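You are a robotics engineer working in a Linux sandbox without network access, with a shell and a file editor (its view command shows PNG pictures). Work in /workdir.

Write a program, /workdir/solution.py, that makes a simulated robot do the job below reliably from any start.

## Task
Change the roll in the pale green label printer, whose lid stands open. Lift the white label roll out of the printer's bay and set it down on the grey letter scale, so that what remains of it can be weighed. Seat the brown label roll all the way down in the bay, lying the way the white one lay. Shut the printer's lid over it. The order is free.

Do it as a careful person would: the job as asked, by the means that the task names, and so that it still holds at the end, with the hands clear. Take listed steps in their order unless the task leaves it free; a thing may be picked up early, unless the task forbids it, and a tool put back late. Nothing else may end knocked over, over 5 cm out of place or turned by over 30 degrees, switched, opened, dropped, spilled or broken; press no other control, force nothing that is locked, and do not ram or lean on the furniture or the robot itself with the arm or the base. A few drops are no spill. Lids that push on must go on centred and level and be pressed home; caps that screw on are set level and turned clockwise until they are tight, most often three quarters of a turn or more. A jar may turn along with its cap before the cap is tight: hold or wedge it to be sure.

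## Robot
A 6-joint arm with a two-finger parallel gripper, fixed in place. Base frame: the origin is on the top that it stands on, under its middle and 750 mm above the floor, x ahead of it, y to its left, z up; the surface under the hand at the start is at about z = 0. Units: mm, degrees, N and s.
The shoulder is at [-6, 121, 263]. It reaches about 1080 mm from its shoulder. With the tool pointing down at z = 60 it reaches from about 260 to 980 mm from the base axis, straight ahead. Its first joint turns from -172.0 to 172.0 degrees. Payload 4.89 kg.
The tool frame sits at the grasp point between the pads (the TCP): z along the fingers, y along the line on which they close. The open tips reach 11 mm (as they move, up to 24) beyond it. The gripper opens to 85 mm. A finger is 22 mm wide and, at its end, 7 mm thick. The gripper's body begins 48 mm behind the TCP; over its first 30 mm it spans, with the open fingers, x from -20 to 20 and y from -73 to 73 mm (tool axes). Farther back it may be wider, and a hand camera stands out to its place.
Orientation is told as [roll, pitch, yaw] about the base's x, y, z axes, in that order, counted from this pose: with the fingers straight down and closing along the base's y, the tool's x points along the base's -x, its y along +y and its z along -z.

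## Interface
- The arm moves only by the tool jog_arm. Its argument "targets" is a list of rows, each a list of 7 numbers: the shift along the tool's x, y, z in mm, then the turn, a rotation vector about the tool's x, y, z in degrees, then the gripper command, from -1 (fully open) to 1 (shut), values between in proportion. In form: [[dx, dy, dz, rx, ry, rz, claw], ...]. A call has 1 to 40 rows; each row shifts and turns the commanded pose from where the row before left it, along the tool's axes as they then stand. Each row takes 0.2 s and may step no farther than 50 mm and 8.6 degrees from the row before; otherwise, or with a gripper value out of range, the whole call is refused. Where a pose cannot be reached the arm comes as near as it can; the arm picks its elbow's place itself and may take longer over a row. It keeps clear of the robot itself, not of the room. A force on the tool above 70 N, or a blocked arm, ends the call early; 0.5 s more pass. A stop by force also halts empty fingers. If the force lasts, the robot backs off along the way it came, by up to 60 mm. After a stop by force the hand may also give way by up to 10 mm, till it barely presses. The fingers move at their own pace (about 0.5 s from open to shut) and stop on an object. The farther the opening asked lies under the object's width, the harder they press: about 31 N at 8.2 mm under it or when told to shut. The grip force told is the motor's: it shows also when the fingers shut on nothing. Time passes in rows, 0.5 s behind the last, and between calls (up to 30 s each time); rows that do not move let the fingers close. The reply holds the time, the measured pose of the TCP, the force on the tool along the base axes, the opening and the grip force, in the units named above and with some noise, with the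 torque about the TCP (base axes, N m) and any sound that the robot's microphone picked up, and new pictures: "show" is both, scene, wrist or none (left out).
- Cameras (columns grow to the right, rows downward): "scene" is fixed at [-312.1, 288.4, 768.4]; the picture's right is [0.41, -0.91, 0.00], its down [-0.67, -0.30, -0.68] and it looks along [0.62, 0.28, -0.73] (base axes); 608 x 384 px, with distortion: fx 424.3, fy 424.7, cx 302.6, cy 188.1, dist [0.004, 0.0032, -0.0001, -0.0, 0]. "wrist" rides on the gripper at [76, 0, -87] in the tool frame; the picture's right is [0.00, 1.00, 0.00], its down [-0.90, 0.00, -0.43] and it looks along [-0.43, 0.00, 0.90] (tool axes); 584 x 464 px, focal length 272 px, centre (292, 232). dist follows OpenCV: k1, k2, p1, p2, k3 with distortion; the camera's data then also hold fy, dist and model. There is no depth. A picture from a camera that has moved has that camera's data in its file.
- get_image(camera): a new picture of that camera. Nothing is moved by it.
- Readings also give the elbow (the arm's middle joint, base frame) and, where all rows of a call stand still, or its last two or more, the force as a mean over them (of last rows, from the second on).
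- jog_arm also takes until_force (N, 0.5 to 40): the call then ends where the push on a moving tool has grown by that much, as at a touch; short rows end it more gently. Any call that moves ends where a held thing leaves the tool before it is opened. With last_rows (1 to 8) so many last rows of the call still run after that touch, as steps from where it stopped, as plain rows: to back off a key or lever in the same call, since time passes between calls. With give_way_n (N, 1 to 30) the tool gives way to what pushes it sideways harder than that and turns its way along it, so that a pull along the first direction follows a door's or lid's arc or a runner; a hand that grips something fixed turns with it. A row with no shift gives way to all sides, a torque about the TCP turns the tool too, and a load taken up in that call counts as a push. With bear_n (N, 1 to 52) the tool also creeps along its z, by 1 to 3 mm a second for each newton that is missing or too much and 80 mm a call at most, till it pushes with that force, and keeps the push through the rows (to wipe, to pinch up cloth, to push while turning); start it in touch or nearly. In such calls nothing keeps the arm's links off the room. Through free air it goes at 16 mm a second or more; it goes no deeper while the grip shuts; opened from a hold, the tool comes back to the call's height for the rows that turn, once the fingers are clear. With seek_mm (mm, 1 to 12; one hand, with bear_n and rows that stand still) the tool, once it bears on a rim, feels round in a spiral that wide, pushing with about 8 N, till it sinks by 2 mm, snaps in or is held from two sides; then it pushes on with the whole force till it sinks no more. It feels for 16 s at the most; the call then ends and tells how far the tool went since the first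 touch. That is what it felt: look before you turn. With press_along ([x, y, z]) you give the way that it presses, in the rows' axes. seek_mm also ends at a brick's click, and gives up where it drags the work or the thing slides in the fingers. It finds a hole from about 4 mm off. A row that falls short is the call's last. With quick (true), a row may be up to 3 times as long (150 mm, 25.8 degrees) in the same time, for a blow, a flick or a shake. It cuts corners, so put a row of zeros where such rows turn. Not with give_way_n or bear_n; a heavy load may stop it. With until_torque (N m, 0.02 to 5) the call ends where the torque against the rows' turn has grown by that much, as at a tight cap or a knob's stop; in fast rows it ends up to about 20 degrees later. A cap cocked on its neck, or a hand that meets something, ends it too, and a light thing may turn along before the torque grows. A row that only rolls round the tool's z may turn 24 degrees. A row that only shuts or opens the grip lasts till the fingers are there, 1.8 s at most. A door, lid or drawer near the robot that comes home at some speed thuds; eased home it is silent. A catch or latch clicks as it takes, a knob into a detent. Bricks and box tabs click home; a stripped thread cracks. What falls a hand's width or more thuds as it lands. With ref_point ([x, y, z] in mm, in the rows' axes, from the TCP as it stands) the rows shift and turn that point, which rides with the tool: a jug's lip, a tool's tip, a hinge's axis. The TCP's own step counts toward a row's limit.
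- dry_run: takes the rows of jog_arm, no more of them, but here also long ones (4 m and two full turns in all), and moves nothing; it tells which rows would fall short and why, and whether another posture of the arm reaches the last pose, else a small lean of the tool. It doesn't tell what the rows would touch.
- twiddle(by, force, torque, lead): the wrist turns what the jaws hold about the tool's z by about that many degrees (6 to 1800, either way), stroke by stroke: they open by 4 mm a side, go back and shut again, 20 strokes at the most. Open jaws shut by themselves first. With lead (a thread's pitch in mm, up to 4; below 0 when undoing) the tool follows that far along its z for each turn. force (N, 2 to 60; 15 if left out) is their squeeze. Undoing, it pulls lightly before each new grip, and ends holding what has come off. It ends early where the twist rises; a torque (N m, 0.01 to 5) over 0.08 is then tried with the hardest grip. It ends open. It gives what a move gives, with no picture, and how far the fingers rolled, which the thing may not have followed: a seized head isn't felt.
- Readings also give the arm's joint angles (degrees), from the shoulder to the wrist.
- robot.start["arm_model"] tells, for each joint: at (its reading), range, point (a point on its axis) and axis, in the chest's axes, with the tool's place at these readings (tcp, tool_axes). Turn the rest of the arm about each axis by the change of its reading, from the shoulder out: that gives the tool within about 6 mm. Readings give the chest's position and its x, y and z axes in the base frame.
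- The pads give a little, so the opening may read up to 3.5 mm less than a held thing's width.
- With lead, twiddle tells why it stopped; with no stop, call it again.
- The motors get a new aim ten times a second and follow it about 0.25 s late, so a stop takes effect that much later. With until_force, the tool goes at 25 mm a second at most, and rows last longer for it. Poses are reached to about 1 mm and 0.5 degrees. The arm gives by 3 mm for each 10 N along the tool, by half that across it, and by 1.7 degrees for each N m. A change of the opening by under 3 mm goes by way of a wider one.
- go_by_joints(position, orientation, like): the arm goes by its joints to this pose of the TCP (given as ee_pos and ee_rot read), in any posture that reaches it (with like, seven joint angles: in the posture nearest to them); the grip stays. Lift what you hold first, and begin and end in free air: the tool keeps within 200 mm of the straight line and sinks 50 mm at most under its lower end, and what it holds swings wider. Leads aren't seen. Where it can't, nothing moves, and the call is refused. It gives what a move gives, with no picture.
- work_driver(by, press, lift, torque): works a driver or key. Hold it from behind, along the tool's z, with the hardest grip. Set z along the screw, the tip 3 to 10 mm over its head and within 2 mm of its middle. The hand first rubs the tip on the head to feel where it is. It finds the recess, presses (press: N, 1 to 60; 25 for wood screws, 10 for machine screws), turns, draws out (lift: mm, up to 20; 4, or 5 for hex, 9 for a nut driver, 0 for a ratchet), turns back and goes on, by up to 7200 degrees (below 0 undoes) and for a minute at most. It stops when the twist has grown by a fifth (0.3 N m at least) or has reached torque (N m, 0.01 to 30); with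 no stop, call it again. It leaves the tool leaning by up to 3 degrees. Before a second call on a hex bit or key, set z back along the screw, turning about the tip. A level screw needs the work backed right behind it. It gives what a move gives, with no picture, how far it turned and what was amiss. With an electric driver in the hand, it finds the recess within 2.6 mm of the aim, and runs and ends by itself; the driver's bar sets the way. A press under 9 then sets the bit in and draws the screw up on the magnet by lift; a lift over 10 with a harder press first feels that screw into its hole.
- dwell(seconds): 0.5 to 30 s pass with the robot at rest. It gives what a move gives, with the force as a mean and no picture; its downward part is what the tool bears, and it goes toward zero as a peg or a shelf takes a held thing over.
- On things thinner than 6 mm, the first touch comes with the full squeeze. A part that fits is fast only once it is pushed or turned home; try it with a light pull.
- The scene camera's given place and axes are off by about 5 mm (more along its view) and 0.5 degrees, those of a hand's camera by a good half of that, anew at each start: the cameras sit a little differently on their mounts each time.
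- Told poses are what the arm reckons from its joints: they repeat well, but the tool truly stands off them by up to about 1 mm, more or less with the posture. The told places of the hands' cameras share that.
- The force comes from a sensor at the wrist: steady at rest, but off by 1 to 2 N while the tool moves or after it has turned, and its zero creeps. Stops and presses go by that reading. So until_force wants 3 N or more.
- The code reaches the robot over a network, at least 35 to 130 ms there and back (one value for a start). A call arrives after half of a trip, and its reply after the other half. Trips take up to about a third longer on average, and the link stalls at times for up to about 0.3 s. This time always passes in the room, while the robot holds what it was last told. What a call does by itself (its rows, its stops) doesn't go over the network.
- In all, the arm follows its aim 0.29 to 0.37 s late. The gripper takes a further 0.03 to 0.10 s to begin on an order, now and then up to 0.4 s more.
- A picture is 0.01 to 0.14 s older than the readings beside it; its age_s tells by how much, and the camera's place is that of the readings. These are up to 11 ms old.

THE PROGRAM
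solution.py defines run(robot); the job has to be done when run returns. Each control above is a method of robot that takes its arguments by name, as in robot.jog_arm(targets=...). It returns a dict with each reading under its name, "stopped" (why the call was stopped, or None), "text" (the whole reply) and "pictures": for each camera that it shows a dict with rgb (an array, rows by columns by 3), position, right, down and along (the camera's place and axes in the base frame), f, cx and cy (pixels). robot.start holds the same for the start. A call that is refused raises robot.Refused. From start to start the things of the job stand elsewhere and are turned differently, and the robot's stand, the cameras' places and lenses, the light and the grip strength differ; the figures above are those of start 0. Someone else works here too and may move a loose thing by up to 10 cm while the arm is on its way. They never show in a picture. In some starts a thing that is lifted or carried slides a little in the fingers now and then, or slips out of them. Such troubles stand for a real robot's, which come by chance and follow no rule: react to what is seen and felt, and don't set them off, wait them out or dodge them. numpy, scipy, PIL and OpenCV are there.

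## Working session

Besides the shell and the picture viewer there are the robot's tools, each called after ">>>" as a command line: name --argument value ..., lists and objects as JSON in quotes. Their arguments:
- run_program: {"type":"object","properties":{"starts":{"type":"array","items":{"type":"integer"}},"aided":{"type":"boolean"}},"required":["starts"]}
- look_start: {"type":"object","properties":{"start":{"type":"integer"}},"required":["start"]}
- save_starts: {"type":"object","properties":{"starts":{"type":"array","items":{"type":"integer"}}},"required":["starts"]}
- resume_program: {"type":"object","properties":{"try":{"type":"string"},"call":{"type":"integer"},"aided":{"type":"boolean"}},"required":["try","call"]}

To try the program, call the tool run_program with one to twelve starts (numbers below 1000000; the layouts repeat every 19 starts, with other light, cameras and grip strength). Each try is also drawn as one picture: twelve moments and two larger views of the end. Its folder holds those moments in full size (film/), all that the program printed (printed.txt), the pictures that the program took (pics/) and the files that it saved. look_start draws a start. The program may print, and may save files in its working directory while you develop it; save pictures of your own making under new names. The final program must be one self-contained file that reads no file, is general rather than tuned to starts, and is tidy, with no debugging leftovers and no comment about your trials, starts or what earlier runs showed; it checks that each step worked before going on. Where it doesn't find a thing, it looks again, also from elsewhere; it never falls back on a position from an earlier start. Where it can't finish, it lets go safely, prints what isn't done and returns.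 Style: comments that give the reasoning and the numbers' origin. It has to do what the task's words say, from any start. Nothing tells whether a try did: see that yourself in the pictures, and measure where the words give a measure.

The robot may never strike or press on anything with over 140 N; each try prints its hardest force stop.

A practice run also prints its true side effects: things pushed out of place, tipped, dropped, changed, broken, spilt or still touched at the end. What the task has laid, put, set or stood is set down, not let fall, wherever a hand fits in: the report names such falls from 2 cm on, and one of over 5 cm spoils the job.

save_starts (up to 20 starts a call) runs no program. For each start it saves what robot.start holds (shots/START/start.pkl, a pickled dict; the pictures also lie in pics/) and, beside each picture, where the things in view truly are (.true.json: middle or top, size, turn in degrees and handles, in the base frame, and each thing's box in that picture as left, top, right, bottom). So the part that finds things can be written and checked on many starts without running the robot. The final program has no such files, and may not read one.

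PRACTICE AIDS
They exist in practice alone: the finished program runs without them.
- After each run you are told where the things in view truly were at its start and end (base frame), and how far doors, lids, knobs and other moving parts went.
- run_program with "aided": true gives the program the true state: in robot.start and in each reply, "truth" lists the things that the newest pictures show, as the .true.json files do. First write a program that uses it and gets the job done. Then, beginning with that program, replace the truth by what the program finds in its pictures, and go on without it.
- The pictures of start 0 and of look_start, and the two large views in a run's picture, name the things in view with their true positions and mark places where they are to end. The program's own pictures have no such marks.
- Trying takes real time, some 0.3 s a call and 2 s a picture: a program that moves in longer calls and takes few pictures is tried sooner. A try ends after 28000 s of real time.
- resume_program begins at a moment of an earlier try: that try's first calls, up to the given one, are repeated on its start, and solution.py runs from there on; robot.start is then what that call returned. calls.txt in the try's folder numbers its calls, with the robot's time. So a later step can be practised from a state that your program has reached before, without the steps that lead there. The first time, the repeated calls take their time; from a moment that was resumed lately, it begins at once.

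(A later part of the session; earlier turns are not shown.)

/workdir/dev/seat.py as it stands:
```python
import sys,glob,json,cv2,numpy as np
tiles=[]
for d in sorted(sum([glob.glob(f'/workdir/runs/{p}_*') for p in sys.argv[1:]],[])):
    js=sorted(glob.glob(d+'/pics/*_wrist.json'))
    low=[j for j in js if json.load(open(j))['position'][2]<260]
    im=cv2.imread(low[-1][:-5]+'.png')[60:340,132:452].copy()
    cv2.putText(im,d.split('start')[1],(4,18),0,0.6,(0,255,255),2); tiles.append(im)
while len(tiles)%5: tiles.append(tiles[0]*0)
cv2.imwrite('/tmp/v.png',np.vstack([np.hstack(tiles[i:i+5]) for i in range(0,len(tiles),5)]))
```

View /tmp/v.png

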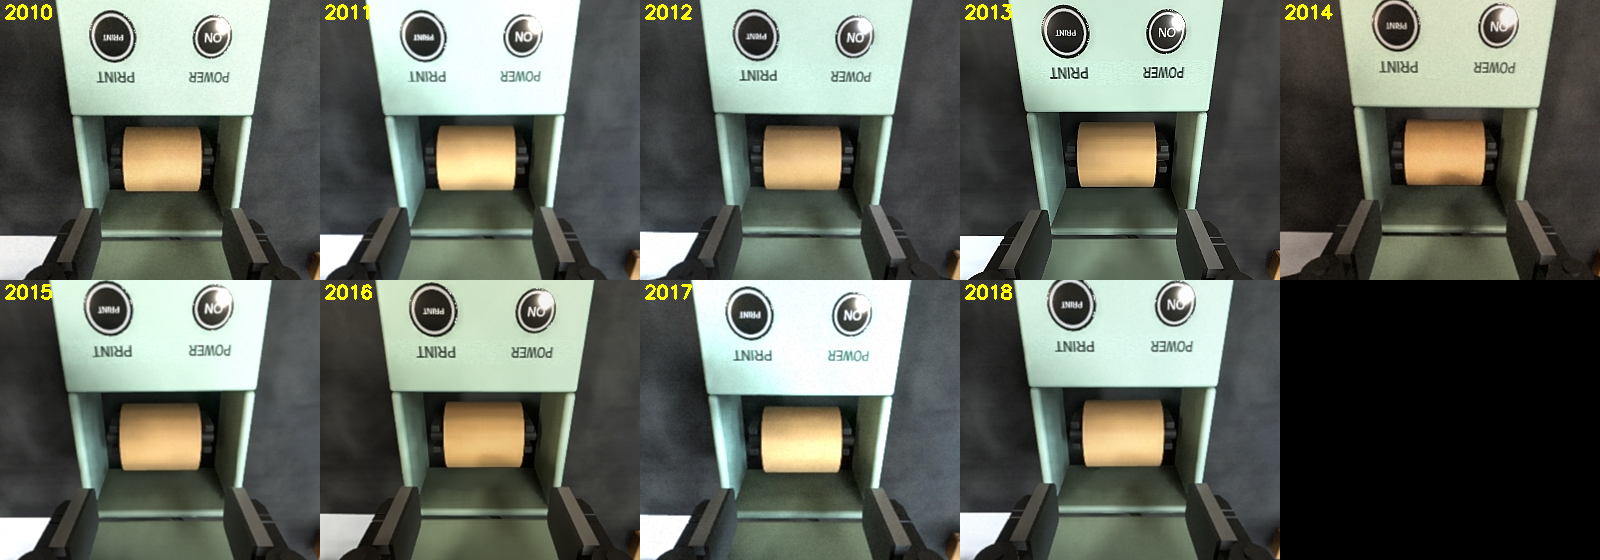

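>>> run_program --starts '[779436,321878,927464,450241,863536,925096,815702,663797,39904,583599,313900,811899]'

```text
start 779436: the program ran to its end; ended at 200 s after 97 calls; force stops 0; side effects: none; picture: runs/037_start779436/film.png
truly, at the start (base frame, mm): white label roll middle [508.0, 411.0, 34.0], turned -135.0 degrees; letter scale pan top [893.0, 352.0, 18.0], turned -135.0 degrees; kraft label roll middle [281.0, 179.0, 24.0], turned 11.0 degrees; roll bay top [508.0, 411.0, 8.0], turned -135.0 degrees; label printer lid middle [549.0, 370.0, 117.0], turned to 105.0 degrees (shut 0.0, open 105.0); metal feather bookmark middle [440.0, -49.0, 16.0], turned -135.0 degrees; bird bookmark middle [380.0, 23.0, 15.0], turned -135.0 degrees; highlighter cap middle [486.0, -69.0, 6.0], turned -135.0 degrees; highlighter cap middle [496.0, -82.0, 6.0], turned -135.0 degrees; tape dispenser middle [583.0, 145.0, 36.0], turned -49.0 degrees; heart corner bookmark middle [386.0, -82.0, 16.0], turned -135.0 degrees; wrapped notebook middle [370.0, -18.0, 8.0], turned -135.0 degrees; highlighter middle [448.0, -107.0, 6.0], turned -135.0 degrees; zebra bookmark middle [326.0, -3.0, 15.0], turned -135.0 degrees; empty wrapper middle [625.0, -28.0, 1.0], its own corners [[638.0, 22.0, 0.0], [586.0, -63.0, 1.0], [612.0, -79.0, 1.0], [664.0, 7.0, 1.0]], 100% lying open; stylus pen middle [473.0, -127.0, 6.0], turned -135.0 degrees
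truly, at the end (base frame, mm): white label roll middle [898.0, 353.0, 42.0], turned -67.0 degrees; letter scale pan top [893.0, 352.0, 18.0], turned -135.0 degrees; label printer lid middle [509.0, 411.0, 73.0], turned to -0.0 degrees (shut 0.0, open 105.0); letter scale tare button middle [781.0, 386.0, 19.0], slid to -0.0 (shut 0.0, open 2.0); letter scale middle [880.0, 364.0, 9.0], turned -135.0 degrees; rubber stamp middle [735.0, 453.0, 39.0], turned -135.0 degrees; ink pad middle [800.0, 235.0, 8.0], turned -135.0 degrees; stapler arm middle [844.0, 554.0, 41.0], turned to -0.0 degrees (shut 0.0, open 9.0); stapler middle [845.0, 555.0, 16.0], turned -129.0 degrees; label printer plug middle [608.0, 269.0, 22.0], turned -135.0 degrees; label printer cord middle [580.0, 336.0, 34.0]; ink pad middle [718.0, 153.0, 8.0], turned -135.0 degrees; dial middle [1103.0, 156.0, 198.0], turned to 0.0 degrees (shut 0.0, open 355.0); timer middle [1103.0, 156.0, 167.0], turned -135.0 degrees; trinket dish middle [1029.0, 82.0, 162.0], turned -135.0 degrees; tapes drawer middle [1099.0, 168.0, 100.0], slid to 0.0 (shut 0.0, open 110.0)
truly, parts that move: label printer lid turns from 0 (shut) to 105 (open) degrees: 105 at the start, -0 to 105 on the way, -0 at the end; printer power key slides from 0 (shut) to 2 (open) mm: -0 at the start, -0 to -0 on the way, -0 at the end; print key slides from 0 (shut) to 2 (open) mm: -0 at the start, -0 to -0 on the way, -0 at the end; letter scale tare button slides from 0 (shut) to 2 (open) mm: -0 at the start, -0 to -0 on the way, -0 at the end; stapler arm turns from 0 (shut) to 9 (open) degrees: -0 at the start, -0 to -0 on the way, -0 at the end; dial turns from 0 (shut) to 355 (open) degrees: 0 at the start, 0 to 0 on the way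, 0 at the end; tapes drawer slides from 0 (shut) to 110 (open) mm: 0 at the start, 0 to 0 on the way, 0 at the end; erasers drawer slides from 0 (shut) to 110 (open) mm: 0 at the start, 0 to 0 on the way, 0 at the end
done: white roll on the scale
done: brown roll seated
done: lid shut

start 321878: the program ran to its end; ended at 248 s after 120 calls; force stops 0; side effects: none; picture: runs/037_start321878/film.png
truly, at the start (base frame, mm): white label roll middle [508.0, 411.0, 34.0], turned -135.0 degrees; letter scale pan top [893.0, 352.0, 18.0], turned -135.0 degrees; kraft label roll middle [281.0, 179.0, 24.0], turned 11.0 degrees; roll bay top [508.0, 411.0, 8.0], turned -135.0 degrees; label printer lid middle [549.0, 370.0, 117.0], turned to 105.0 degrees (shut 0.0, open 105.0); acrylic organiser middle [708.0, -77.0, 75.0], turned -135.0 degrees; book middle [862.0, -9.0, 118.0], turned -45.0 degrees; book middle [888.0, -34.0, 118.0], turned -45.0 degrees; star stencil middle [633.0, -299.0, 91.0], turned -135.0 degrees; empty wrapper middle [625.0, -28.0, 1.0], its own corners [[638.0, 22.0, 0.0], [586.0, -63.0, 1.0], [612.0, -79.0, 1.0], [664.0, 7.0, 1.0]], 100% lying open; pencil case flap middle [625.0, -233.0, 38.0], turned to -0.0 degrees (shut 0.0, open 110.0); highlighter cap middle [496.0, -82.0, 6.0], turned -135.0 degrees; glue stick middle [817.0, 60.0, 49.0], turned -135.0 degrees; lined lace paper middle [578.0, -159.0, 1.0], its own corners [[551.0, -70.0, 1.0], [498.0, -112.0, 1.0], [604.0, -249.0, 1.0], [658.0, -207.0, 1.0]], 100% lying open; highlighter cap middle [486.0, -69.0, 6.0], turned -135.0 degrees; striped lace paper middle [574.0, -164.0, 0.0], its own corners [[553.0, -50.0, 0.0], [459.0, -158.0, 0.0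], [595.0, -278.0, 0.0], [690.0, -171.0, 0.0]], 100% lying open
truly, at the end (base frame, mm): white label roll middle [898.0, 354.0, 42.0], turned -67.0 degrees; letter scale pan top [893.0, 352.0, 18.0], turned -135.0 degrees; label printer lid middle [509.0, 411.0, 73.0], turned to -0.0 degrees (shut 0.0, open 105.0); letter scale tare button middle [781.0, 386.0, 19.0], slid to -0.0 (shut 0.0, open 2.0); letter scale middle [880.0, 364.0, 9.0], turned -135.0 degrees; rubber stamp middle [735.0, 453.0, 39.0], turned -135.0 degrees; stapler arm middle [844.0, 554.0, 41.0], turned to -0.0 degrees (shut 0.0, open 9.0); ink pad middle [800.0, 235.0, 8.0], turned -135.0 degrees; stapler middle [845.0, 555.0, 16.0], turned -129.0 degrees; label printer plug middle [608.0, 269.0, 22.0], turned -135.0 degrees; label printer cord middle [580.0, 336.0, 34.0]; ink pad middle [718.0, 153.0, 8.0], turned -135.0 degrees; dial middle [1103.0, 156.0, 198.0], turned to 0.0 degrees (shut 0.0, open 355.0); timer middle [1103.0, 156.0, 167.0], turned -135.0 degrees; trinket dish middle [1029.0, 82.0, 162.0], turned -135.0 degrees; tapes drawer middle [1099.0, 168.0, 100.0], slid to 0.0 (shut 0.0, open 110.0)
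truly, parts that move: label printer lid turns from 0 (shut) to 105 (open) degrees: 105 at the start, -0 to 105 on the way, -0 at the end; pencil case flap turns from 0 (shut) to 110 (open) degrees: -0 at the start, -0 to -0 on the way, -0 at the end; print key slides from 0 (shut) to 2 (open) mm: -0 at the start, -0 to -0 on the way, -0 at the end; printer power key slides from 0 (shut) to 2 (open) mm: -0 at the start, -0 to -0 on the way, -0 at the end; letter scale tare button slides from 0 (shut) to 2 (open) mm: -0 at the start, -0 to -0 on the way, -0 at the end; stapler arm turns from 0 (shut) to 9 (open) degrees: -0 at the start, -0 to -0 on the way, -0 at the end; dial turns from 0 (shut) to 355 (open) degrees: 0 at the start, 0 to 0 on the way, 0 at the end; tapes drawer slides from 0 (shut) to 110 (open) mm: 0 at the start, 0 to 0 on the way, 0 at the end
the brown roll slipped out of the fingers
done: white roll on the scale
done: brown roll seated
done: lid shut

start 927464: the program ran to its end; ended at 236 s after 120 calls; force stops 0; side effects: none; picture: runs/037_start927464/film.png
truly, at the start (base frame, mm): white label roll middle [508.0, 411.0, 34.0], turned -135.0 degrees; letter scale pan top [893.0, 351.0, 18.0], turned -135.0 degrees; kraft label roll middle [230.0, 209.0, 24.0], turned 84.0 degrees; label printer lid middle [550.0, 370.0, 117.0], turned to 105.0 degrees (shut 0.0, open 105.0); print key middle [433.0, 450.0, 70.0], slid to -0.0 (shut 0.0, open 2.0); printer power key middle [469.0, 486.0, 70.0], slid to -0.0 (shut 0.0, open 2.0); label printer middle [471.0, 448.0, 35.0], turned -135.0 degrees
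truly, at the end (base frame, mm): white label roll middle [897.0, 355.0, 42.0], turned -67.0 degrees; letter scale pan top [893.0, 351.0, 18.0], turned -135.0 degrees; label printer lid middle [509.0, 411.0, 73.0], turned to -0.0 degrees (shut 0.0, open 105.0); letter scale tare button middle [781.0, 386.0, 19.0], slid to -0.0 (shut 0.0, open 2.0); letter scale middle [880.0, 364.0, 9.0], turned -135.0 degrees; rubber stamp middle [735.0, 453.0, 39.0], turned -135.0 degrees; stapler arm middle [844.0, 554.0, 41.0], turned to -0.0 degrees (shut 0.0, open 9.0); ink pad middle [800.0, 235.0, 8.0], turned -135.0 degrees; stapler middle [845.0, 555.0, 16.0], turned -129.0 degrees; label printer plug middle [608.0, 269.0, 22.0], turned -135.0 degrees; label printer cord middle [580.0, 336.0, 34.0]; ink pad middle [718.0, 153.0, 8.0], turned -135.0 degrees; timer middle [1103.0, 156.0, 167.0], turned -135.0 degrees; trinket dish middle [1029.0, 81.0, 162.0], turned -135.0 degrees; tapes drawer middle [1099.0, 168.0, 100.0], slid to 0.0 (shut 0.0, open 110.0); glue stick middle [817.0, 60.0, 49.0], turned -135.0 degrees
truly, parts that move: label printer lid turns from 0 (shut) to 105 (open) degrees: 105 at the start, -0 to 105 on the way, -0 at the end; print key slides from 0 (shut) to 2 (open) mm: -0 at the start, -0 to -0 on the way, -0 at the end; printer power key slides from 0 (shut) to 2 (open) mm: -0 at the start, -0 to -0 on the way, -0 at the end; letter scale tare button slides from 0 (shut) to 2 (open) mm: -0 at the start, -0 to -0 on the way, -0 at the end; stapler arm turns from 0 (shut) to 9 (open) degrees: -0 at the start, -0 to -0 on the way, -0 at the end; dial turns from 0 (shut) to 355 (open) degrees: 0 at the start, 0 to 0 on the way, 0 at the end; tapes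 drawer slides from 0 (shut) to 110 (open) mm: 0 at the start, 0 to 0 on the way, 0 at the end; erasers drawer slides from 0 (shut) to 110 (open) mm: 0 at the start, 0 to 0 on the way, 0 at the end
the brown roll slipped out of the fingers
done: white roll on the scale
done: brown roll seated
done: lid shut

start 450241: the program ran to its end; ended at 205 s after 97 calls; force stops 0; side effects: none; picture: runs/037_start450241/film.png
truly, at the start (base frame, mm): white label roll middle [508.0, 411.0, 34.0], turned -135.0 degrees; letter scale pan top [893.0, 352.0, 18.0], turned -135.0 degrees; kraft label roll middle [230.0, 209.0, 24.0], turned 84.0 degrees; label printer lid middle [549.0, 370.0, 117.0], turned to 105.0 degrees (shut 0.0, open 105.0); metal feather bookmark middle [440.0, -49.0, 16.0], turned -135.0 degrees; highlighter cap middle [486.0, -69.0, 6.0], turned -135.0 degrees; highlighter cap middle [496.0, -82.0, 6.0], turned -135.0 degrees; stylus pen middle [473.0, -127.0, 6.0], turned -135.0 degrees; highlighter middle [448.0, -107.0, 6.0], turned -135.0 degrees; highlighter middle [458.0, -120.0, 6.0], turned -135.0 degrees; heart corner bookmark middle [386.0, -82.0, 16.0], turned -135.0 degrees; acrylic organiser middle [708.0, -77.0, 75.0], turned -135.0 degrees; bird bookmark middle [380.0, 23.0, 15.0], turned -135.0 degrees; empty wrapper middle [625.0, -28.0, 1.0], its own corners [[638.0, 22.0, 0.0], [586.0, -63.0, 1.0], [612.0, -79.0, 1.0], [664.0, 7.0, 1.0]], 100% lying open; glitter washi tape middle [390.0, -173.0, 20.0], turned -128.0 degrees; lined lace paper middle [578.0, -159.0, 1.0], its own corners [[551.0, -70.0, 1.0], [498.0, -112.0, 1.0], [604.0, -249.0, 1.0], [658.0, -207.0, 1.0]], 100% lying open
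truly, at the end (base frame, mm): white label roll middle [898.0, 351.0, 42.0], turned -67.0 degrees; letter scale pan top [893.0, 352.0, 18.0], turned -135.0 degrees; label printer lid middle [509.0, 410.0, 73.0], turned to -0.0 degrees (shut 0.0, open 105.0); letter scale tare button middle [781.0, 386.0, 19.0], slid to -0.0 (shut 0.0, open 2.0); letter scale middle [880.0, 364.0, 9.0], turned -135.0 degrees; rubber stamp middle [735.0, 453.0, 39.0], turned -135.0 degrees; ink pad middle [800.0, 235.0, 8.0], turned -135.0 degrees; stapler arm middle [844.0, 554.0, 41.0], turned to -0.0 degrees (shut 0.0, open 9.0); stapler middle [845.0, 555.0, 16.0], turned -129.0 degrees; label printer plug middle [608.0, 269.0, 22.0], turned -135.0 degrees; label printer cord middle [580.0, 336.0, 34.0]; ink pad middle [718.0, 153.0, 8.0], turned -135.0 degrees; dial middle [1103.0, 156.0, 198.0], turned to 0.0 degrees (shut 0.0, open 355.0); timer middle [1103.0, 156.0, 167.0], turned -135.0 degrees; trinket dish middle [1029.0, 82.0, 162.0], turned -135.0 degrees; tapes drawer middle [1099.0, 168.0, 100.0], slid to 0.0 (shut 0.0, open 110.0)
truly, parts that move: label printer lid turns from 0 (shut) to 105 (open) degrees: 105 at the start, -0 to 105 on the way, -0 at the end; printer power key slides from 0 (shut) to 2 (open) mm: -0 at the start, -0 to -0 on the way, -0 at the end; print key slides from 0 (shut) to 2 (open) mm: -0 at the start, -0 to -0 on the way, -0 at the end; letter scale tare button slides from 0 (shut) to 2 (open) mm: -0 at the start, -0 to -0 on the way, -0 at the end; stapler arm turns from 0 (shut) to 9 (open) degrees: -0 at the start, -0 to -0 on the way, -0 at the end; dial turns from 0 (shut) to 355 (open) degrees: 0 at the start, 0 to 0 on the way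, 0 at the end; tapes drawer slides from 0 (shut) to 110 (open) mm: 0 at the start, 0 to 0 on the way, 0 at the end; erasers drawer slides from 0 (shut) to 110 (open) mm: 0 at the start, 0 to 0 on the way, 0 at the end
done: white roll on the scale
done: brown roll seated
done: lid shut

start 863536: the program ran to its end; ended at 202 s after 98 calls; force stops 0; side effects: none; picture: runs/037_start863536/film.png
truly, at the start (base frame, mm): white label roll middle [543.0, 447.0, 34.0], turned -135.0 degrees; letter scale pan top [928.0, 387.0, 18.0], turned -135.0 degrees; kraft label roll middle [224.0, 214.0, 24.0], turned -13.0 degrees; roll bay top [543.0, 447.0, 8.0], turned -135.0 degrees; label printer lid middle [585.0, 405.0, 117.0], turned to 105.0 degrees (shut 0.0, open 105.0); bird bookmark middle [415.0, 58.0, 15.0], turned -135.0 degrees; metal feather bookmark middle [476.0, -14.0, 16.0], turned -135.0 degrees; wrapped notebook middle [406.0, 18.0, 8.0], turned -135.0 degrees; zebra bookmark middle [361.0, 33.0, 15.0], turned -135.0 degrees; tape dispenser middle [619.0, 180.0, 36.0], turned -49.0 degrees; heart corner bookmark middle [421.0, -47.0, 16.0], turned -135.0 degrees; highlighter cap middle [521.0, -34.0, 6.0], turned -135.0 degrees; highlighter cap middle [532.0, -46.0, 6.0], turned -135.0 degrees; highlighter middle [483.0, -72.0, 6.0], turned -135.0 degrees; highlighter middle [494.0, -84.0, 6.0], turned -135.0 degrees; pencil middle [360.0, -52.0, 4.0], turned 135.0 degrees
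truly, at the end (base frame, mm): white label roll middle [933.0, 391.0, 42.0], turned -66.0 degrees; letter scale pan top [928.0, 387.0, 18.0], turned -135.0 degrees; label printer lid middle [544.0, 446.0, 73.0], turned to -0.0 degrees (shut 0.0, open 105.0); letter scale tare button middle [816.0, 422.0, 19.0], slid to -0.0 (shut 0.0, open 2.0); rubber stamp middle [771.0, 488.0, 39.0], turned -135.0 degrees; letter scale middle [916.0, 400.0, 9.0], turned -135.0 degrees; ink pad middle [836.0, 270.0, 8.0], turned -135.0 degrees; stapler arm middle [879.0, 590.0, 41.0], turned to -0.0 degrees (shut 0.0, open 9.0); label printer plug middle [643.0, 304.0, 22.0], turned -135.0 degrees; label printer cord middle [615.0, 371.0, 34.0]; stapler middle [880.0, 591.0, 16.0], turned -129.0 degrees; ink pad middle [754.0, 188.0, 8.0], turned -135.0 degrees; tape dispenser middle [619.0, 180.0, 36.0], turned -49.0 degrees; trinket dish middle [1064.0, 117.0, 162.0], turned -135.0 degrees; dial middle [1138.0, 191.0, 198.0], turned to 0.0 degrees (shut 0.0, open 355.0); printer power key middle [504.0, 521.0, 70.0], slid to -0.0 (shut 0.0, open 2.0)
truly, parts that move: label printer lid turns from 0 (shut) to 105 (open) degrees: 105 at the start, -0 to 105 on the way, -0 at the end; printer power key slides from 0 (shut) to 2 (open) mm: -0 at the start, -0 to -0 on the way, -0 at the end; print key slides from 0 (shut) to 2 (open) mm: -0 at the start, -0 to -0 on the way, -0 at the end; letter scale tare button slides from 0 (shut) to 2 (open) mm: -0 at the start, -0 to -0 on the way, -0 at the end; stapler arm turns from 0 (shut) to 9 (open) degrees: -0 at the start, -0 to -0 on the way, -0 at the end; tapes drawer slides from 0 (shut) to 110 (open) mm: 0 at the start, 0 to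 0 on the way, 0 at the end; erasers drawer slides from 0 (shut) to 110 (open) mm: 0 at the start, 0 to 0 on the way, 0 at the end; clips drawer slides from 0 (shut) to 110 (open) mm: 0 at the start, 0 to 0 on the way, 0 at the end
done: white roll on the scale
done: brown roll seated
done: lid shut

start 925096: the program ran to its end; ended at 248 s after 123 calls; force stops 0; side effects: none; picture: runs/037_start925096/film.png
truly, at the start (base frame, mm): white label roll middle [543.0, 447.0, 34.0], turned -135.0 degrees; letter scale pan top [928.0, 387.0, 18.0], turned -135.0 degrees; kraft label roll middle [224.0, 214.0, 24.0], turned -13.0 degrees; label printer lid middle [585.0, 405.0, 117.0], turned to 105.0 degrees (shut 0.0, open 105.0); print key middle [469.0, 486.0, 70.0], slid to -0.0 (shut 0.0, open 2.0); label printer cord middle [615.0, 371.0, 34.0]; printer power key middle [504.0, 521.0, 70.0], slid to -0.0 (shut 0.0, open 2.0); label printer plug middle [643.0, 304.0, 22.0], turned -135.0 degrees; label printer middle [506.0, 484.0, 35.0], turned -135.0 degrees; tape dispenser middle [619.0, 180.0, 36.0], turned -49.0 degrees; bird bookmark middle [415.0, 58.0, 15.0], turned -135.0 degrees; ink pad middle [754.0, 188.0, 8.0], turned -135.0 degrees; rubber stamp middle [771.0, 488.0, 39.0], turned -135.0 degrees
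truly, at the end (base frame, mm): white label roll middle [934.0, 391.0, 42.0], turned -66.0 degrees; letter scale pan top [928.0, 387.0, 18.0], turned -135.0 degrees; label printer lid middle [545.0, 446.0, 73.0], turned to -0.0 degrees (shut 0.0, open 105.0); letter scale tare button middle [816.0, 422.0, 19.0], slid to -0.0 (shut 0.0, open 2.0); rubber stamp middle [771.0, 488.0, 39.0], turned -135.0 degrees; letter scale middle [916.0, 400.0, 9.0], turned -135.0 degrees; ink pad middle [836.0, 270.0, 8.0], turned -135.0 degrees; stapler arm middle [879.0, 590.0, 41.0], turned to -0.0 degrees (shut 0.0, open 9.0); label printer plug middle [643.0, 304.0, 22.0], turned -135.0 degrees; label printer cord middle [615.0, 371.0, 34.0]; stapler middle [880.0, 591.0, 16.0], turned -129.0 degrees; ink pad middle [754.0, 188.0, 8.0], turned -135.0 degrees; glue stick middle [852.0, 96.0, 49.0], turned -135.0 degrees; tape dispenser middle [619.0, 180.0, 36.0], turned -49.0 degrees; trinket dish middle [1064.0, 117.0, 162.0], turned -135.0 degrees; dial middle [1138.0, 191.0, 198.0], turned to 0.0 degrees (shut 0.0, open 355.0)
truly, parts that move: label printer lid turns from 0 (shut) to 105 (open) degrees: 105 at the start, -0 to 105 on the way, -0 at the end; print key slides from 0 (shut) to 2 (open) mm: -0 at the start, -0 to -0 on the way, -0 at the end; printer power key slides from 0 (shut) to 2 (open) mm: -0 at the start, -0 to -0 on the way, -0 at the end; letter scale tare button slides from 0 (shut) to 2 (open) mm: -0 at the start, -0 to -0 on the way, -0 at the end; stapler arm turns from 0 (shut) to 9 (open) degrees: -0 at the start, -0 to -0 on the way, -0 at the end; clips drawer slides from 0 (shut) to 110 (open) mm: 0 at the start, 0 to 0 on the way, 0 at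 the end; dial turns from 0 (shut) to 355 (open) degrees: 0 at the start, 0 to 0 on the way, 0 at the end; tapes drawer slides from 0 (shut) to 110 (open) mm: 0 at the start, 0 to 0 on the way, 0 at the end
the fingers did not close squarely on the brown roll
done: white roll on the scale
done: brown roll seated
done: lid shut

start 815702: the program ran to its end; ended at 204 s after 95 calls; force stops 0; side effects: none; picture: runs/037_start815702/film.png
truly, at the start (base frame, mm): white label roll middle [69.0, 650.0, 34.0], turned -90.0 degrees; letter scale pan top [383.0, 880.0, 18.0], turned -90.0 degrees; kraft label roll middle [45.0, 375.0, 24.0], turned 131.0 degrees; roll bay top [69.0, 650.0, 8.0], turned -90.0 degrees; label printer lid middle [127.0, 650.0, 117.0], turned to 105.0 degrees (shut 0.0, open 105.0); metal feather bookmark middle [346.0, 276.0, 16.0], turned -90.0 degrees; highlighter cap middle [393.0, 294.0, 6.0], turned -90.0 degrees; highlighter cap middle [409.0, 293.0, 6.0], turned -90.0 degrees; heart corner bookmark middle [331.0, 215.0, 16.0], turned -90.0 degrees; highlighter middle [393.0, 241.0, 6.0], turned -90.0 degrees; stylus pen middle [425.0, 244.0, 6.0], turned -90.0 degrees; highlighter middle [409.0, 239.0, 6.0], turned -90.0 degrees; bird bookmark middle [252.0, 284.0, 15.0], turned -90.0 degrees; wrapped notebook middle [274.0, 249.0, 8.0], turned -90.0 degrees; glitter washi tape middle [398.0, 153.0, 20.0], turned -83.0 degrees; empty wrapper middle [462.0, 422.0, 1.0], its own corners [[436.0, 467.0, 0.0], [459.0, 370.0, 1.0], [488.0, 377.0, 1.0], [465.0, 474.0, 1.0]], 100% lying open
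truly, at the end (base frame, mm): white label roll middle [384.0, 885.0, 42.0], turned -20.0 degrees; letter scale pan top [383.0, 880.0, 18.0], turned -90.0 degrees; kraft label roll middle [69.0, 650.0, 34.0], turned 90.0 degrees; label printer lid middle [70.0, 650.0, 73.0], turned to -0.0 degrees (shut 0.0, open 105.0); letter scale tare button middle [279.0, 825.0, 19.0], slid to -0.0 (shut 0.0, open 2.0); rubber stamp middle [200.0, 840.0, 39.0], turned -90.0 degrees; letter scale middle [365.0, 880.0, 9.0], turned -90.0 degrees; ink pad middle [400.0, 732.0, 8.0], turned -90.0 degrees; stapler arm middle [205.0, 989.0, 41.0], turned to -0.0 degrees (shut 0.0, open 9.0); stapler middle [205.0, 990.0, 16.0], turned -84.0 degrees; label printer plug middle [240.0, 620.0, 22.0], turned -90.0 degrees; label printer cord middle [173.0, 648.0, 34.0]; ink pad middle [400.0, 616.0, 8.0], turned -90.0 degrees; glue stick middle [535.0, 620.0, 49.0], turned -90.0 degrees; trinket dish middle [670.0, 785.0, 162.0], turned -90.0 degrees; dial middle [670.0, 890.0, 198.0], turned to 0.0 degrees (shut 0.0, open 355.0)
truly, parts that move: label printer lid turns from 0 (shut) to 105 (open) degrees: 105 at the start, -0 to 105 on the way, -0 at the end; printer power key slides from 0 (shut) to 2 (open) mm: -0 at the start, -0 to -0 on the way, -0 at the end; print key slides from 0 (shut) to 2 (open) mm: -0 at the start, -0 to -0 on the way, -0 at the end; letter scale tare button slides from 0 (shut) to 2 (open) mm: -0 at the start, -0 to -0 on the way, -0 at the end; stapler arm turns from 0 (shut) to 9 (open) degrees: -0 at the start, -0 to -0 on the way, -0 at the end; tapes drawer slides from 0 (shut) to 110 (open) mm: 0 at the start, 0 to 0 on the way, 0 at the end; erasers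 drawer slides from 0 (shut) to 110 (open) mm: 0 at the start, 0 to 0 on the way, 0 at the end; clips drawer slides from 0 (shut) to 110 (open) mm: 0 at the start, 0 to 0 on the way, 0 at the end
done: white roll on the scale
done: brown roll seated
done: lid shut

start 663797: the program ran to its end; ended at 195 s after 95 calls; force stops 0; side effects: none; picture: runs/037_start663797/film.png
truly, at the start (base frame, mm): white label roll middle [69.0, 650.0, 34.0], turned -90.0 degrees; letter scale pan top [383.0, 880.0, 18.0], turned -90.0 degrees; kraft label roll middle [45.0, 375.0, 24.0], turned 131.0 degrees; label printer lid middle [127.0, 650.0, 117.0], turned to 105.0 degrees (shut 0.0, open 105.0); print key middle [-12.0, 625.0, 70.0], slid to -0.0 (shut 0.0, open 2.0); printer power key middle [-12.0, 675.0, 70.0], slid to -0.0 (shut 0.0, open 2.0)
truly, at the end (base frame, mm): white label roll middle [385.0, 885.0, 42.0], turned -20.0 degrees; letter scale pan top [383.0, 880.0, 18.0], turned -90.0 degrees; label printer lid middle [70.0, 650.0, 73.0], turned to -0.0 degrees (shut 0.0, open 105.0); letter scale tare button middle [279.0, 825.0, 19.0], slid to -0.0 (shut 0.0, open 2.0); rubber stamp middle [200.0, 840.0, 39.0], turned -90.0 degrees; letter scale middle [365.0, 880.0, 9.0], turned -90.0 degrees; ink pad middle [400.0, 732.0, 8.0], turned -90.0 degrees; stapler arm middle [205.0, 989.0, 41.0], turned to -0.0 degrees (shut 0.0, open 9.0); stapler middle [205.0, 990.0, 16.0], turned -84.0 degrees; label printer plug middle [240.0, 620.0, 22.0], turned -90.0 degrees; label printer cord middle [173.0, 648.0, 34.0]; ink pad middle [400.0, 616.0, 8.0], turned -90.0 degrees; glue stick middle [535.0, 620.0, 49.0], turned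 -90.0 degrees; trinket dish middle [670.0, 785.0, 162.0], turned -90.0 degrees; dial middle [670.0, 890.0, 198.0], turned to 0.0 degrees (shut 0.0, open 355.0); tape dispenser middle [310.0, 515.0, 36.0], turned -4.0 degrees
truly, parts that move: label printer lid turns from 0 (shut) to 105 (open) degrees: 105 at the start, -0 to 105 on the way, -0 at the end; print key slides from 0 (shut) to 2 (open) mm: -0 at the start, -0 to -0 on the way, -0 at the end; printer power key slides from 0 (shut) to 2 (open) mm: -0 at the start, -0 to -0 on the way, -0 at the end; letter scale tare button slides from 0 (shut) to 2 (open) mm: -0 at the start, -0 to -0 on the way, -0 at the end; stapler arm turns from 0 (shut) to 9 (open) degrees: -0 at the start, -0 to -0 on the way, -0 at the end; dial turns from 0 (shut) to 355 (open) degrees: 0 at the start, 0 to 0 on the way, 0 at the end; tapes drawer slides from 0 (shut) to 110 (open) mm: 0 at the start, 0 to 0 on the way, 0 at the end; erasers drawer slides from 0 (shut) to 110 (open) mm: 0 at the start, 0 to 0 on the way, 0 at the end
done: white roll on the scale
done: brown roll seated
done: lid shut

start 39904: the program ran to its end; ended at 237 s after 118 calls; force stops 0; side effects: none; picture: runs/037_start39904/film.png
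truly, at the start (base frame, mm): white label roll middle [750.0, -68.0, 34.0], turned -180.0 degrees; letter scale pan top [980.0, -383.0, 18.0], turned 180.0 degrees; kraft label roll middle [344.0, 40.0, 24.0], turned 11.0 degrees; label printer lid middle [750.0, -127.0, 117.0], turned to 105.0 degrees (shut 0.0, open 105.0); bird bookmark middle [385.0, -252.0, 15.0], turned 180.0 degrees; metal feather bookmark middle [377.0, -346.0, 16.0], turned 180.0 degrees; heart corner bookmark middle [315.0, -331.0, 16.0], turned 180.0 degrees; zebra bookmark middle [329.0, -233.0, 15.0], turned 180.0 degrees; wrapped notebook middle [349.0, -274.0, 8.0], turned 180.0 degrees; highlighter cap middle [394.0, -392.0, 6.0], turned 180.0 degrees; highlighter middle [341.0, -392.0, 6.0], turned 180.0 degrees; highlighter cap middle [393.0, -409.0, 6.0], turned 180.0 degrees; pencil middle [268.0, -292.0, 4.0], turned 90.0 degrees; highlighter middle [340.0, -409.0, 6.0], turned 180.0 degrees; glitter pen middle [258.0, -268.0, 6.0], turned 90.0 degrees; glitter washi tape middle [253.0, -398.0, 20.0], turned -173.0 degrees
truly, at the end (base frame, mm): white label roll middle [975.0, -383.0, 42.0], turned -113.0 degrees; letter scale pan top [980.0, -383.0, 18.0], turned -180.0 degrees; label printer lid middle [751.0, -70.0, 73.0], turned to -0.0 degrees (shut 0.0, open 105.0); letter scale tare button middle [925.0, -279.0, 19.0], slid to -0.0 (shut 0.0, open 2.0); rubber stamp middle [940.0, -200.0, 39.0], turned 180.0 degrees; ink pad middle [832.0, -400.0, 8.0], turned 180.0 degrees; label printer plug middle [720.0, -240.0, 22.0], turned 180.0 degrees; label printer cord middle [748.0, -173.0, 34.0]; letter scale middle [980.0, -365.0, 9.0], turned -180.0 degrees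; ink pad middle [716.0, -400.0, 8.0], turned 180.0 degrees; stapler arm middle [1089.0, -205.0, 41.0], turned to -0.0 degrees (shut 0.0, open 9.0); stapler middle [1090.0, -205.0, 16.0], turned -174.0 degrees; tape dispenser middle [615.0, -310.0, 36.0], turned -94.0 degrees; glue stick middle [720.0, -535.0, 49.0], turned -180.0 degrees; printer power key middle [775.0, 12.0, 70.0], slid to -0.0 (shut 0.0, open 2.0); label printer middle [751.0, -16.0, 35.0], turned -180.0 degrees
truly, parts that move: label printer lid turns from 0 (shut) to 105 (open) degrees: 105 at the start, -0 to 105 on the way, -0 at the end; printer power key slides from 0 (shut) to 2 (open) mm: -0 at the start, -0 to -0 on the way, -0 at the end; print key slides from 0 (shut) to 2 (open) mm: -0 at the start, -0 to -0 on the way, -0 at the end; letter scale tare button slides from 0 (shut) to 2 (open) mm: -0 at the start, -0 to -0 on the way, -0 at the end; stapler arm turns from 0 (shut) to 9 (open) degrees: -0 at the start, -0 to -0 on the way, -0 at the end; tapes drawer slides from 0 (shut) to 110 (open) mm: 0 at the start, 0 to 0 on the way, 0 at the end; erasers drawer slides from 0 (shut) to 110 (open) mm: 0 at the start, 0 to 0 on the way, 0 at the end; clips drawer slides from 0 (shut) to 110 (open) mm: 0 at the start, 0 to 0 on the way, 0 at the end
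the brown roll slipped out of the fingers
done: white roll on the scale
done: brown roll seated
done: lid shut

start 583599: the program ran to its end; ended at 270 s after 146 calls; force stops 0; side effects: none; picture: runs/037_start583599/film.png
truly, at the start (base frame, mm): white label roll middle [600.0, -68.0, 34.0], turned -180.0 degrees; letter scale pan top [830.0, -383.0, 18.0], turned 180.0 degrees; kraft label roll middle [359.0, 69.0, 24.0], turned -143.0 degrees; label printer lid middle [600.0, -127.0, 117.0], turned to 105.0 degrees (shut 0.0, open 105.0); bird bookmark middle [235.0, -252.0, 15.0], turned 180.0 degrees; tape dispenser middle [465.0, -310.0, 36.0], turned -94.0 degrees; metal feather bookmark middle [227.0, -346.0, 16.0], turned 180.0 degrees; wrapped notebook middle [199.0, -274.0, 8.0], turned 180.0 degrees; zebra bookmark middle [179.0, -233.0, 15.0], turned 180.0 degrees; highlighter cap middle [244.0, -392.0, 6.0], turned 180.0 degrees; heart corner bookmark middle [165.0, -331.0, 16.0], turned 180.0 degrees; highlighter cap middle [243.0, -409.0, 6.0], turned 180.0 degrees; label printer plug middle [570.0, -240.0, 22.0], turned 180.0 degrees; highlighter middle [191.0, -392.0, 6.0], turned 180.0 degrees; empty wrapper middle [372.0, -462.0, 1.0], its own corners [[417.0, -436.0, 0.0], [320.0, -459.0, 1.0], [327.0, -488.0, 1.0], [424.0, -464.0, 1.0]], 100% lying open
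truly, at the end (base frame, mm): white label roll middle [830.0, -385.0, 42.0], turned -117.0 degrees; letter scale pan top [830.0, -383.0, 18.0], turned 180.0 degrees; label printer lid middle [601.0, -70.0, 73.0], turned to -0.0 degrees (shut 0.0, open 105.0); letter scale middle [830.0, -365.0, 9.0], turned 180.0 degrees; letter scale tare button middle [775.0, -279.0, 19.0], slid to -0.0 (shut 0.0, open 2.0); stapler arm middle [939.0, -205.0, 41.0], turned to -0.0 degrees (shut 0.0, open 9.0); rubber stamp middle [790.0, -200.0, 39.0], turned 180.0 degrees; stapler middle [940.0, -205.0, 16.0], turned -174.0 degrees; ink pad middle [682.0, -400.0, 8.0], turned 180.0 degrees; dial middle [840.0, -670.0, 198.0], turned to 0.0 degrees (shut 0.0, open 355.0); timer middle [840.0, -670.0, 167.0], turned 180.0 degrees; tapes drawer middle [846.0, -658.0, 100.0], slid to 0.0 (shut 0.0, open 110.0); badge press plunger middle [1180.0, -280.0, 163.0], slid to -0.0 (shut 0.0, open 46.0); rose badge blank middle [1075.0, -210.0, 3.0], turned 180.0 degrees; trinket dish middle [735.0, -670.0, 162.0], turned 180.0 degrees; label printer plug middle [570.0, -240.0, 22.0], turned 180.0 degrees
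truly, parts that move: label printer lid turns from 0 (shut) to 105 (open) degrees: 105 at the start, -0 to 105 on the way, -0 at the end; printer power key slides from 0 (shut) to 2 (open) mm: -0 at the start, -0 to -0 on the way, -0 at the end; print key slides from 0 (shut) to 2 (open) mm: -0 at the start, -0 to -0 on the way, -0 at the end; letter scale tare button slides from 0 (shut) to 2 (open) mm: -0 at the start, -0 to -0 on the way, -0 at the end; stapler arm turns from 0 (shut) to 9 (open) degrees: -0 at the start, -0 to -0 on the way, -0 at the end; dial turns from 0 (shut) to 355 (open) degrees: 0 at the start, 0 to 0 on the way, 0 at the end; tapes drawer slides from 0 (shut) to 110 (open) mm: 0 at the start, 0 to 0 on the way, 0 at the end; clips drawer slides from 0 (shut) to 110 (open) mm: 0 at the start, 0 to 0 on the way, 0 at the end
the white roll slipped out of the fingers
the fingers did not close squarely on the brown roll
done: white roll on the scale
done: brown roll seated
done: lid shut

start 313900: the program ran to its end; ended at 202 s after 94 calls; force stops 0; side effects: none; picture: runs/037_start313900/film.png
truly, at the start (base frame, mm): white label roll middle [473.0, 376.0, 34.0], turned -135.0 degrees; letter scale pan top [858.0, 316.0, 18.0], turned -135.0 degrees; kraft label roll middle [240.0, 266.0, 24.0], turned -128.0 degrees; label printer lid middle [514.0, 334.0, 117.0], turned to 105.0 degrees (shut 0.0, open 105.0); print key middle [398.0, 415.0, 70.0], slid to -0.0 (shut 0.0, open 2.0); printer power key middle [433.0, 450.0, 70.0], slid to -0.0 (shut 0.0, open 2.0); label printer middle [436.0, 413.0, 35.0], turned -135.0 degrees
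truly, at the end (base frame, mm): white label roll middle [861.0, 318.0, 42.0], turned -68.0 degrees; letter scale pan top [858.0, 316.0, 18.0], turned -135.0 degrees; label printer lid middle [474.0, 376.0, 73.0], turned to -0.0 degrees (shut 0.0, open 105.0); letter scale middle [845.0, 329.0, 9.0], turned -135.0 degrees; letter scale tare button middle [745.0, 351.0, 19.0], slid to -0.0 (shut 0.0, open 2.0); stapler arm middle [809.0, 519.0, 41.0], turned to -0.0 degrees (shut 0.0, open 9.0); rubber stamp middle [700.0, 417.0, 39.0], turned -135.0 degrees; stapler middle [810.0, 520.0, 16.0], turned -129.0 degrees; ink pad middle [765.0, 200.0, 8.0], turned -135.0 degrees; tapes drawer middle [1064.0, 133.0, 100.0], slid to 0.0 (shut 0.0, open 110.0); badge press plunger middle [1032.0, 636.0, 163.0], slid to -0.0 (shut 0.0, open 46.0); rose badge blank middle [909.0, 612.0, 3.0], turned -135.0 degrees; label printer plug middle [573.0, 233.0, 22.0], turned -135.0 degrees; label printer cord middle [545.0, 301.0, 34.0]; ink pad middle [683.0, 118.0, 8.0], turned -135.0 degrees; clips drawer middle [977.0, 46.0, 100.0], slid to 0.0 (shut 0.0, open 110.0)
truly, parts that move: label printer lid turns from 0 (shut) to 105 (open) degrees: 105 at the start, -0 to 105 on the way, -0 at the end; print key slides from 0 (shut) to 2 (open) mm: -0 at the start, -0 to -0 on the way, -0 at the end; printer power key slides from 0 (shut) to 2 (open) mm: -0 at the start, -0 to -0 on the way, -0 at the end; letter scale tare button slides from 0 (shut) to 2 (open) mm: -0 at the start, -0 to -0 on the way, -0 at the end; stapler arm turns from 0 (shut) to 9 (open) degrees: -0 at the start, -0 to -0 on the way, -0 at the end; clips drawer slides from 0 (shut) to 110 (open) mm: 0 at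 the start, 0 to 0 on the way, 0 at the end; badge press plunger slides from 0 (shut) to 46 (open) mm: -0 at the start, -0 to -0 on the way, -0 at the end; tapes drawer slides from 0 (shut) to 110 (open) mm: 0 at the start, 0 to 0 on the way, 0 at the end
done: white roll on the scale
done: brown roll seated
done: lid shut

start 811899: the program ran to its end; ended at 336 s after 172 calls; force stops 0; side effects: none; picture: runs/037_start811899/film.png
truly, at the start (base frame, mm): white label roll middle [473.0, 376.0, 34.0], turned -135.0 degrees; letter scale pan top [858.0, 316.0, 18.0], turned -135.0 degrees; kraft label roll middle [329.0, 162.0, 24.0], turned -128.0 degrees; label printer lid middle [514.0, 334.0, 117.0], turned to 105.0 degrees (shut 0.0, open 105.0); print key middle [398.0, 415.0, 70.0], slid to -0.0 (shut 0.0, open 2.0); printer power key middle [433.0, 451.0, 70.0], slid to -0.0 (shut 0.0, open 2.0); label printer middle [435.0, 413.0, 35.0], turned -135.0 degrees; label printer cord middle [545.0, 301.0, 34.0]; label printer plug middle [573.0, 233.0, 22.0], turned -135.0 degrees; tape dispenser middle [548.0, 110.0, 36.0], turned -49.0 degrees
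truly, at the end (base frame, mm): white label roll middle [858.0, 316.0, 42.0], turned -68.0 degrees; letter scale pan top [858.0, 316.0, 18.0], turned -135.0 degrees; label printer lid middle [473.0, 375.0, 73.0], turned to -0.0 degrees (shut 0.0, open 105.0); letter scale middle [845.0, 329.0, 9.0], turned -135.0 degrees; letter scale tare button middle [745.0, 351.0, 19.0], slid to -0.0 (shut 0.0, open 2.0); stapler arm middle [809.0, 519.0, 41.0], turned to -0.0 degrees (shut 0.0, open 9.0); rubber stamp middle [700.0, 417.0, 39.0], turned -135.0 degrees; stapler middle [810.0, 520.0, 16.0], turned -129.0 degrees; ink pad middle [765.0, 200.0, 8.0], turned -135.0 degrees; dial middle [1068.0, 120.0, 198.0], turned to 0.0 degrees (shut 0.0, open 355.0); timer middle [1068.0, 120.0, 167.0], turned -135.0 degrees; tapes drawer middle [1064.0, 133.0, 100.0], slid to 0.0 (shut 0.0, open 110.0); badge press plunger middle [1032.0, 637.0, 163.0], slid to -0.0 (shut 0.0, open 46.0); rose badge blank middle [909.0, 612.0, 3.0], turned -135.0 degrees; label printer plug middle [573.0, 233.0, 22.0], turned -135.0 degrees; trinket dish middle [993.0, 46.0, 162.0], turned -135.0 degrees
truly, parts that move: label printer lid turns from 0 (shut) to 105 (open) degrees: 105 at the start, -0 to 105 on the way, -0 at the end; print key slides from 0 (shut) to 2 (open) mm: -0 at the start, -0 to -0 on the way, -0 at the end; printer power key slides from 0 (shut) to 2 (open) mm: -0 at the start, -0 to -0 on the way, -0 at the end; letter scale tare button slides from 0 (shut) to 2 (open) mm: -0 at the start, -0 to -0 on the way, -0 at the end; stapler arm turns from 0 (shut) to 9 (open) degrees: -0 at the start, -0 to -0 on the way, -0 at the end; dial turns from 0 (shut) to 355 (open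) degrees: 0 at the start, 0 to 0 on the way, 0 at the end; tapes drawer slides from 0 (shut) to 110 (open) mm: 0 at the start, 0 to 0 on the way, 0 at the end; clips drawer slides from 0 (shut) to 110 (open) mm: 0 at the start, 0 to 0 on the way, 0 at the end
the brown roll slipped out of the fingers
the brown roll does not show where it was
the brown roll slipped out of the fingers
done: white roll on the scale
done: brown roll seated
done: lid shut
```

```bash
cd /workdir && md5sum solution.py && python3 dev/seat.py 037; ls -d runs/037_* | head -20
```

```text
f84ada64748ee7a2b803a9a2d1f6eb90  solution.py
runs/037_start313900
runs/037_start321878
runs/037_start39904
runs/037_start450241
runs/037_start583599
runs/037_start663797
runs/037_start779436
runs/037_start811899
runs/037_start815702
runs/037_start863536
runs/037_start925096
runs/037_start927464
```

View /tmp/v.png

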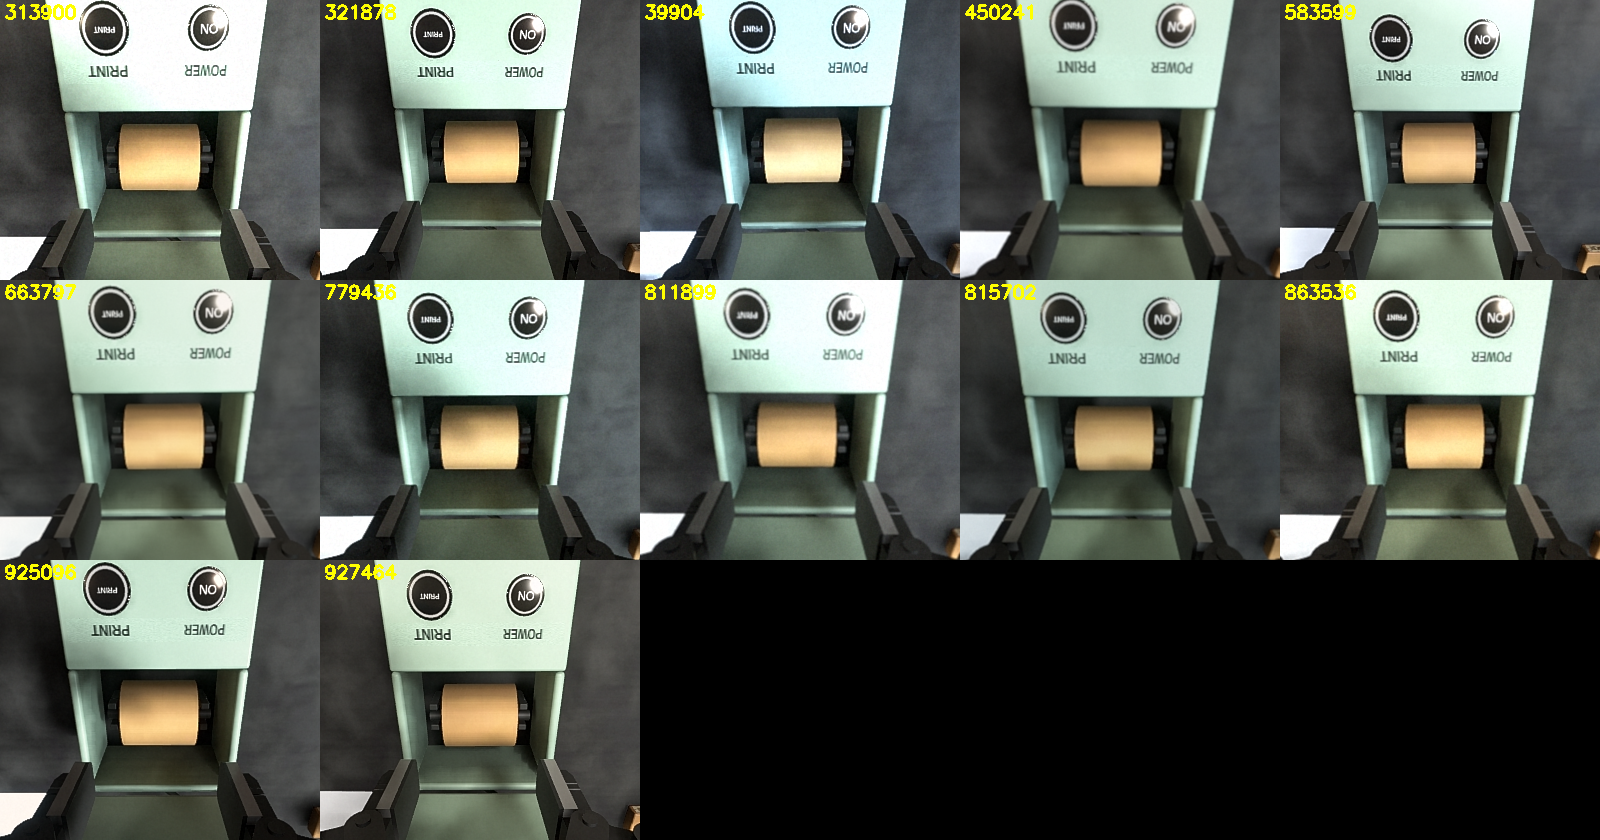

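```bash
cd /workdir && for d in runs/037_*; do echo "== $d"; cat $d/printed.txt | tail -8; done
```

```text
== runs/037_start313900
done: white roll on the scale
done: brown roll seated
done: lid shut
== runs/037_start321878
the brown roll slipped out of the fingers
done: white roll on the scale
done: brown roll seated
done: lid shut
== runs/037_start39904
the brown roll slipped out of the fingers
done: white roll on the scale
done: brown roll seated
done: lid shut
== runs/037_start450241
done: white roll on the scale
done: brown roll seated
done: lid shut
== runs/037_start583599
the white roll slipped out of the fingers
the fingers did not close squarely on the brown roll
done: white roll on the scale
done: brown roll seated
done: lid shut
== runs/037_start663797
done: white roll on the scale
done: brown roll seated
done: lid shut
== runs/037_start779436
done: white roll on the scale
done: brown roll seated
done: lid shut
== runs/037_start811899
the brown roll slipped out of the fingers
the brown roll does not show where it was
the brown roll slipped out of the fingers
done: white roll on the scale
done: brown roll seated
done: lid shut
== runs/037_start815702
done: white roll on the scale
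done: brown roll seated
done: lid shut
== runs/037_start863536
done: white roll on the scale
done: brown roll seated
done: lid shut
== runs/037_start925096
the fingers did not close squarely on the brown roll
done: white roll on the scale
done: brown roll seated
done: lid shut
== runs/037_start927464
the brown roll slipped out of the fingers
done: white roll on the scale
done: brown roll seated
done: lid shut
```

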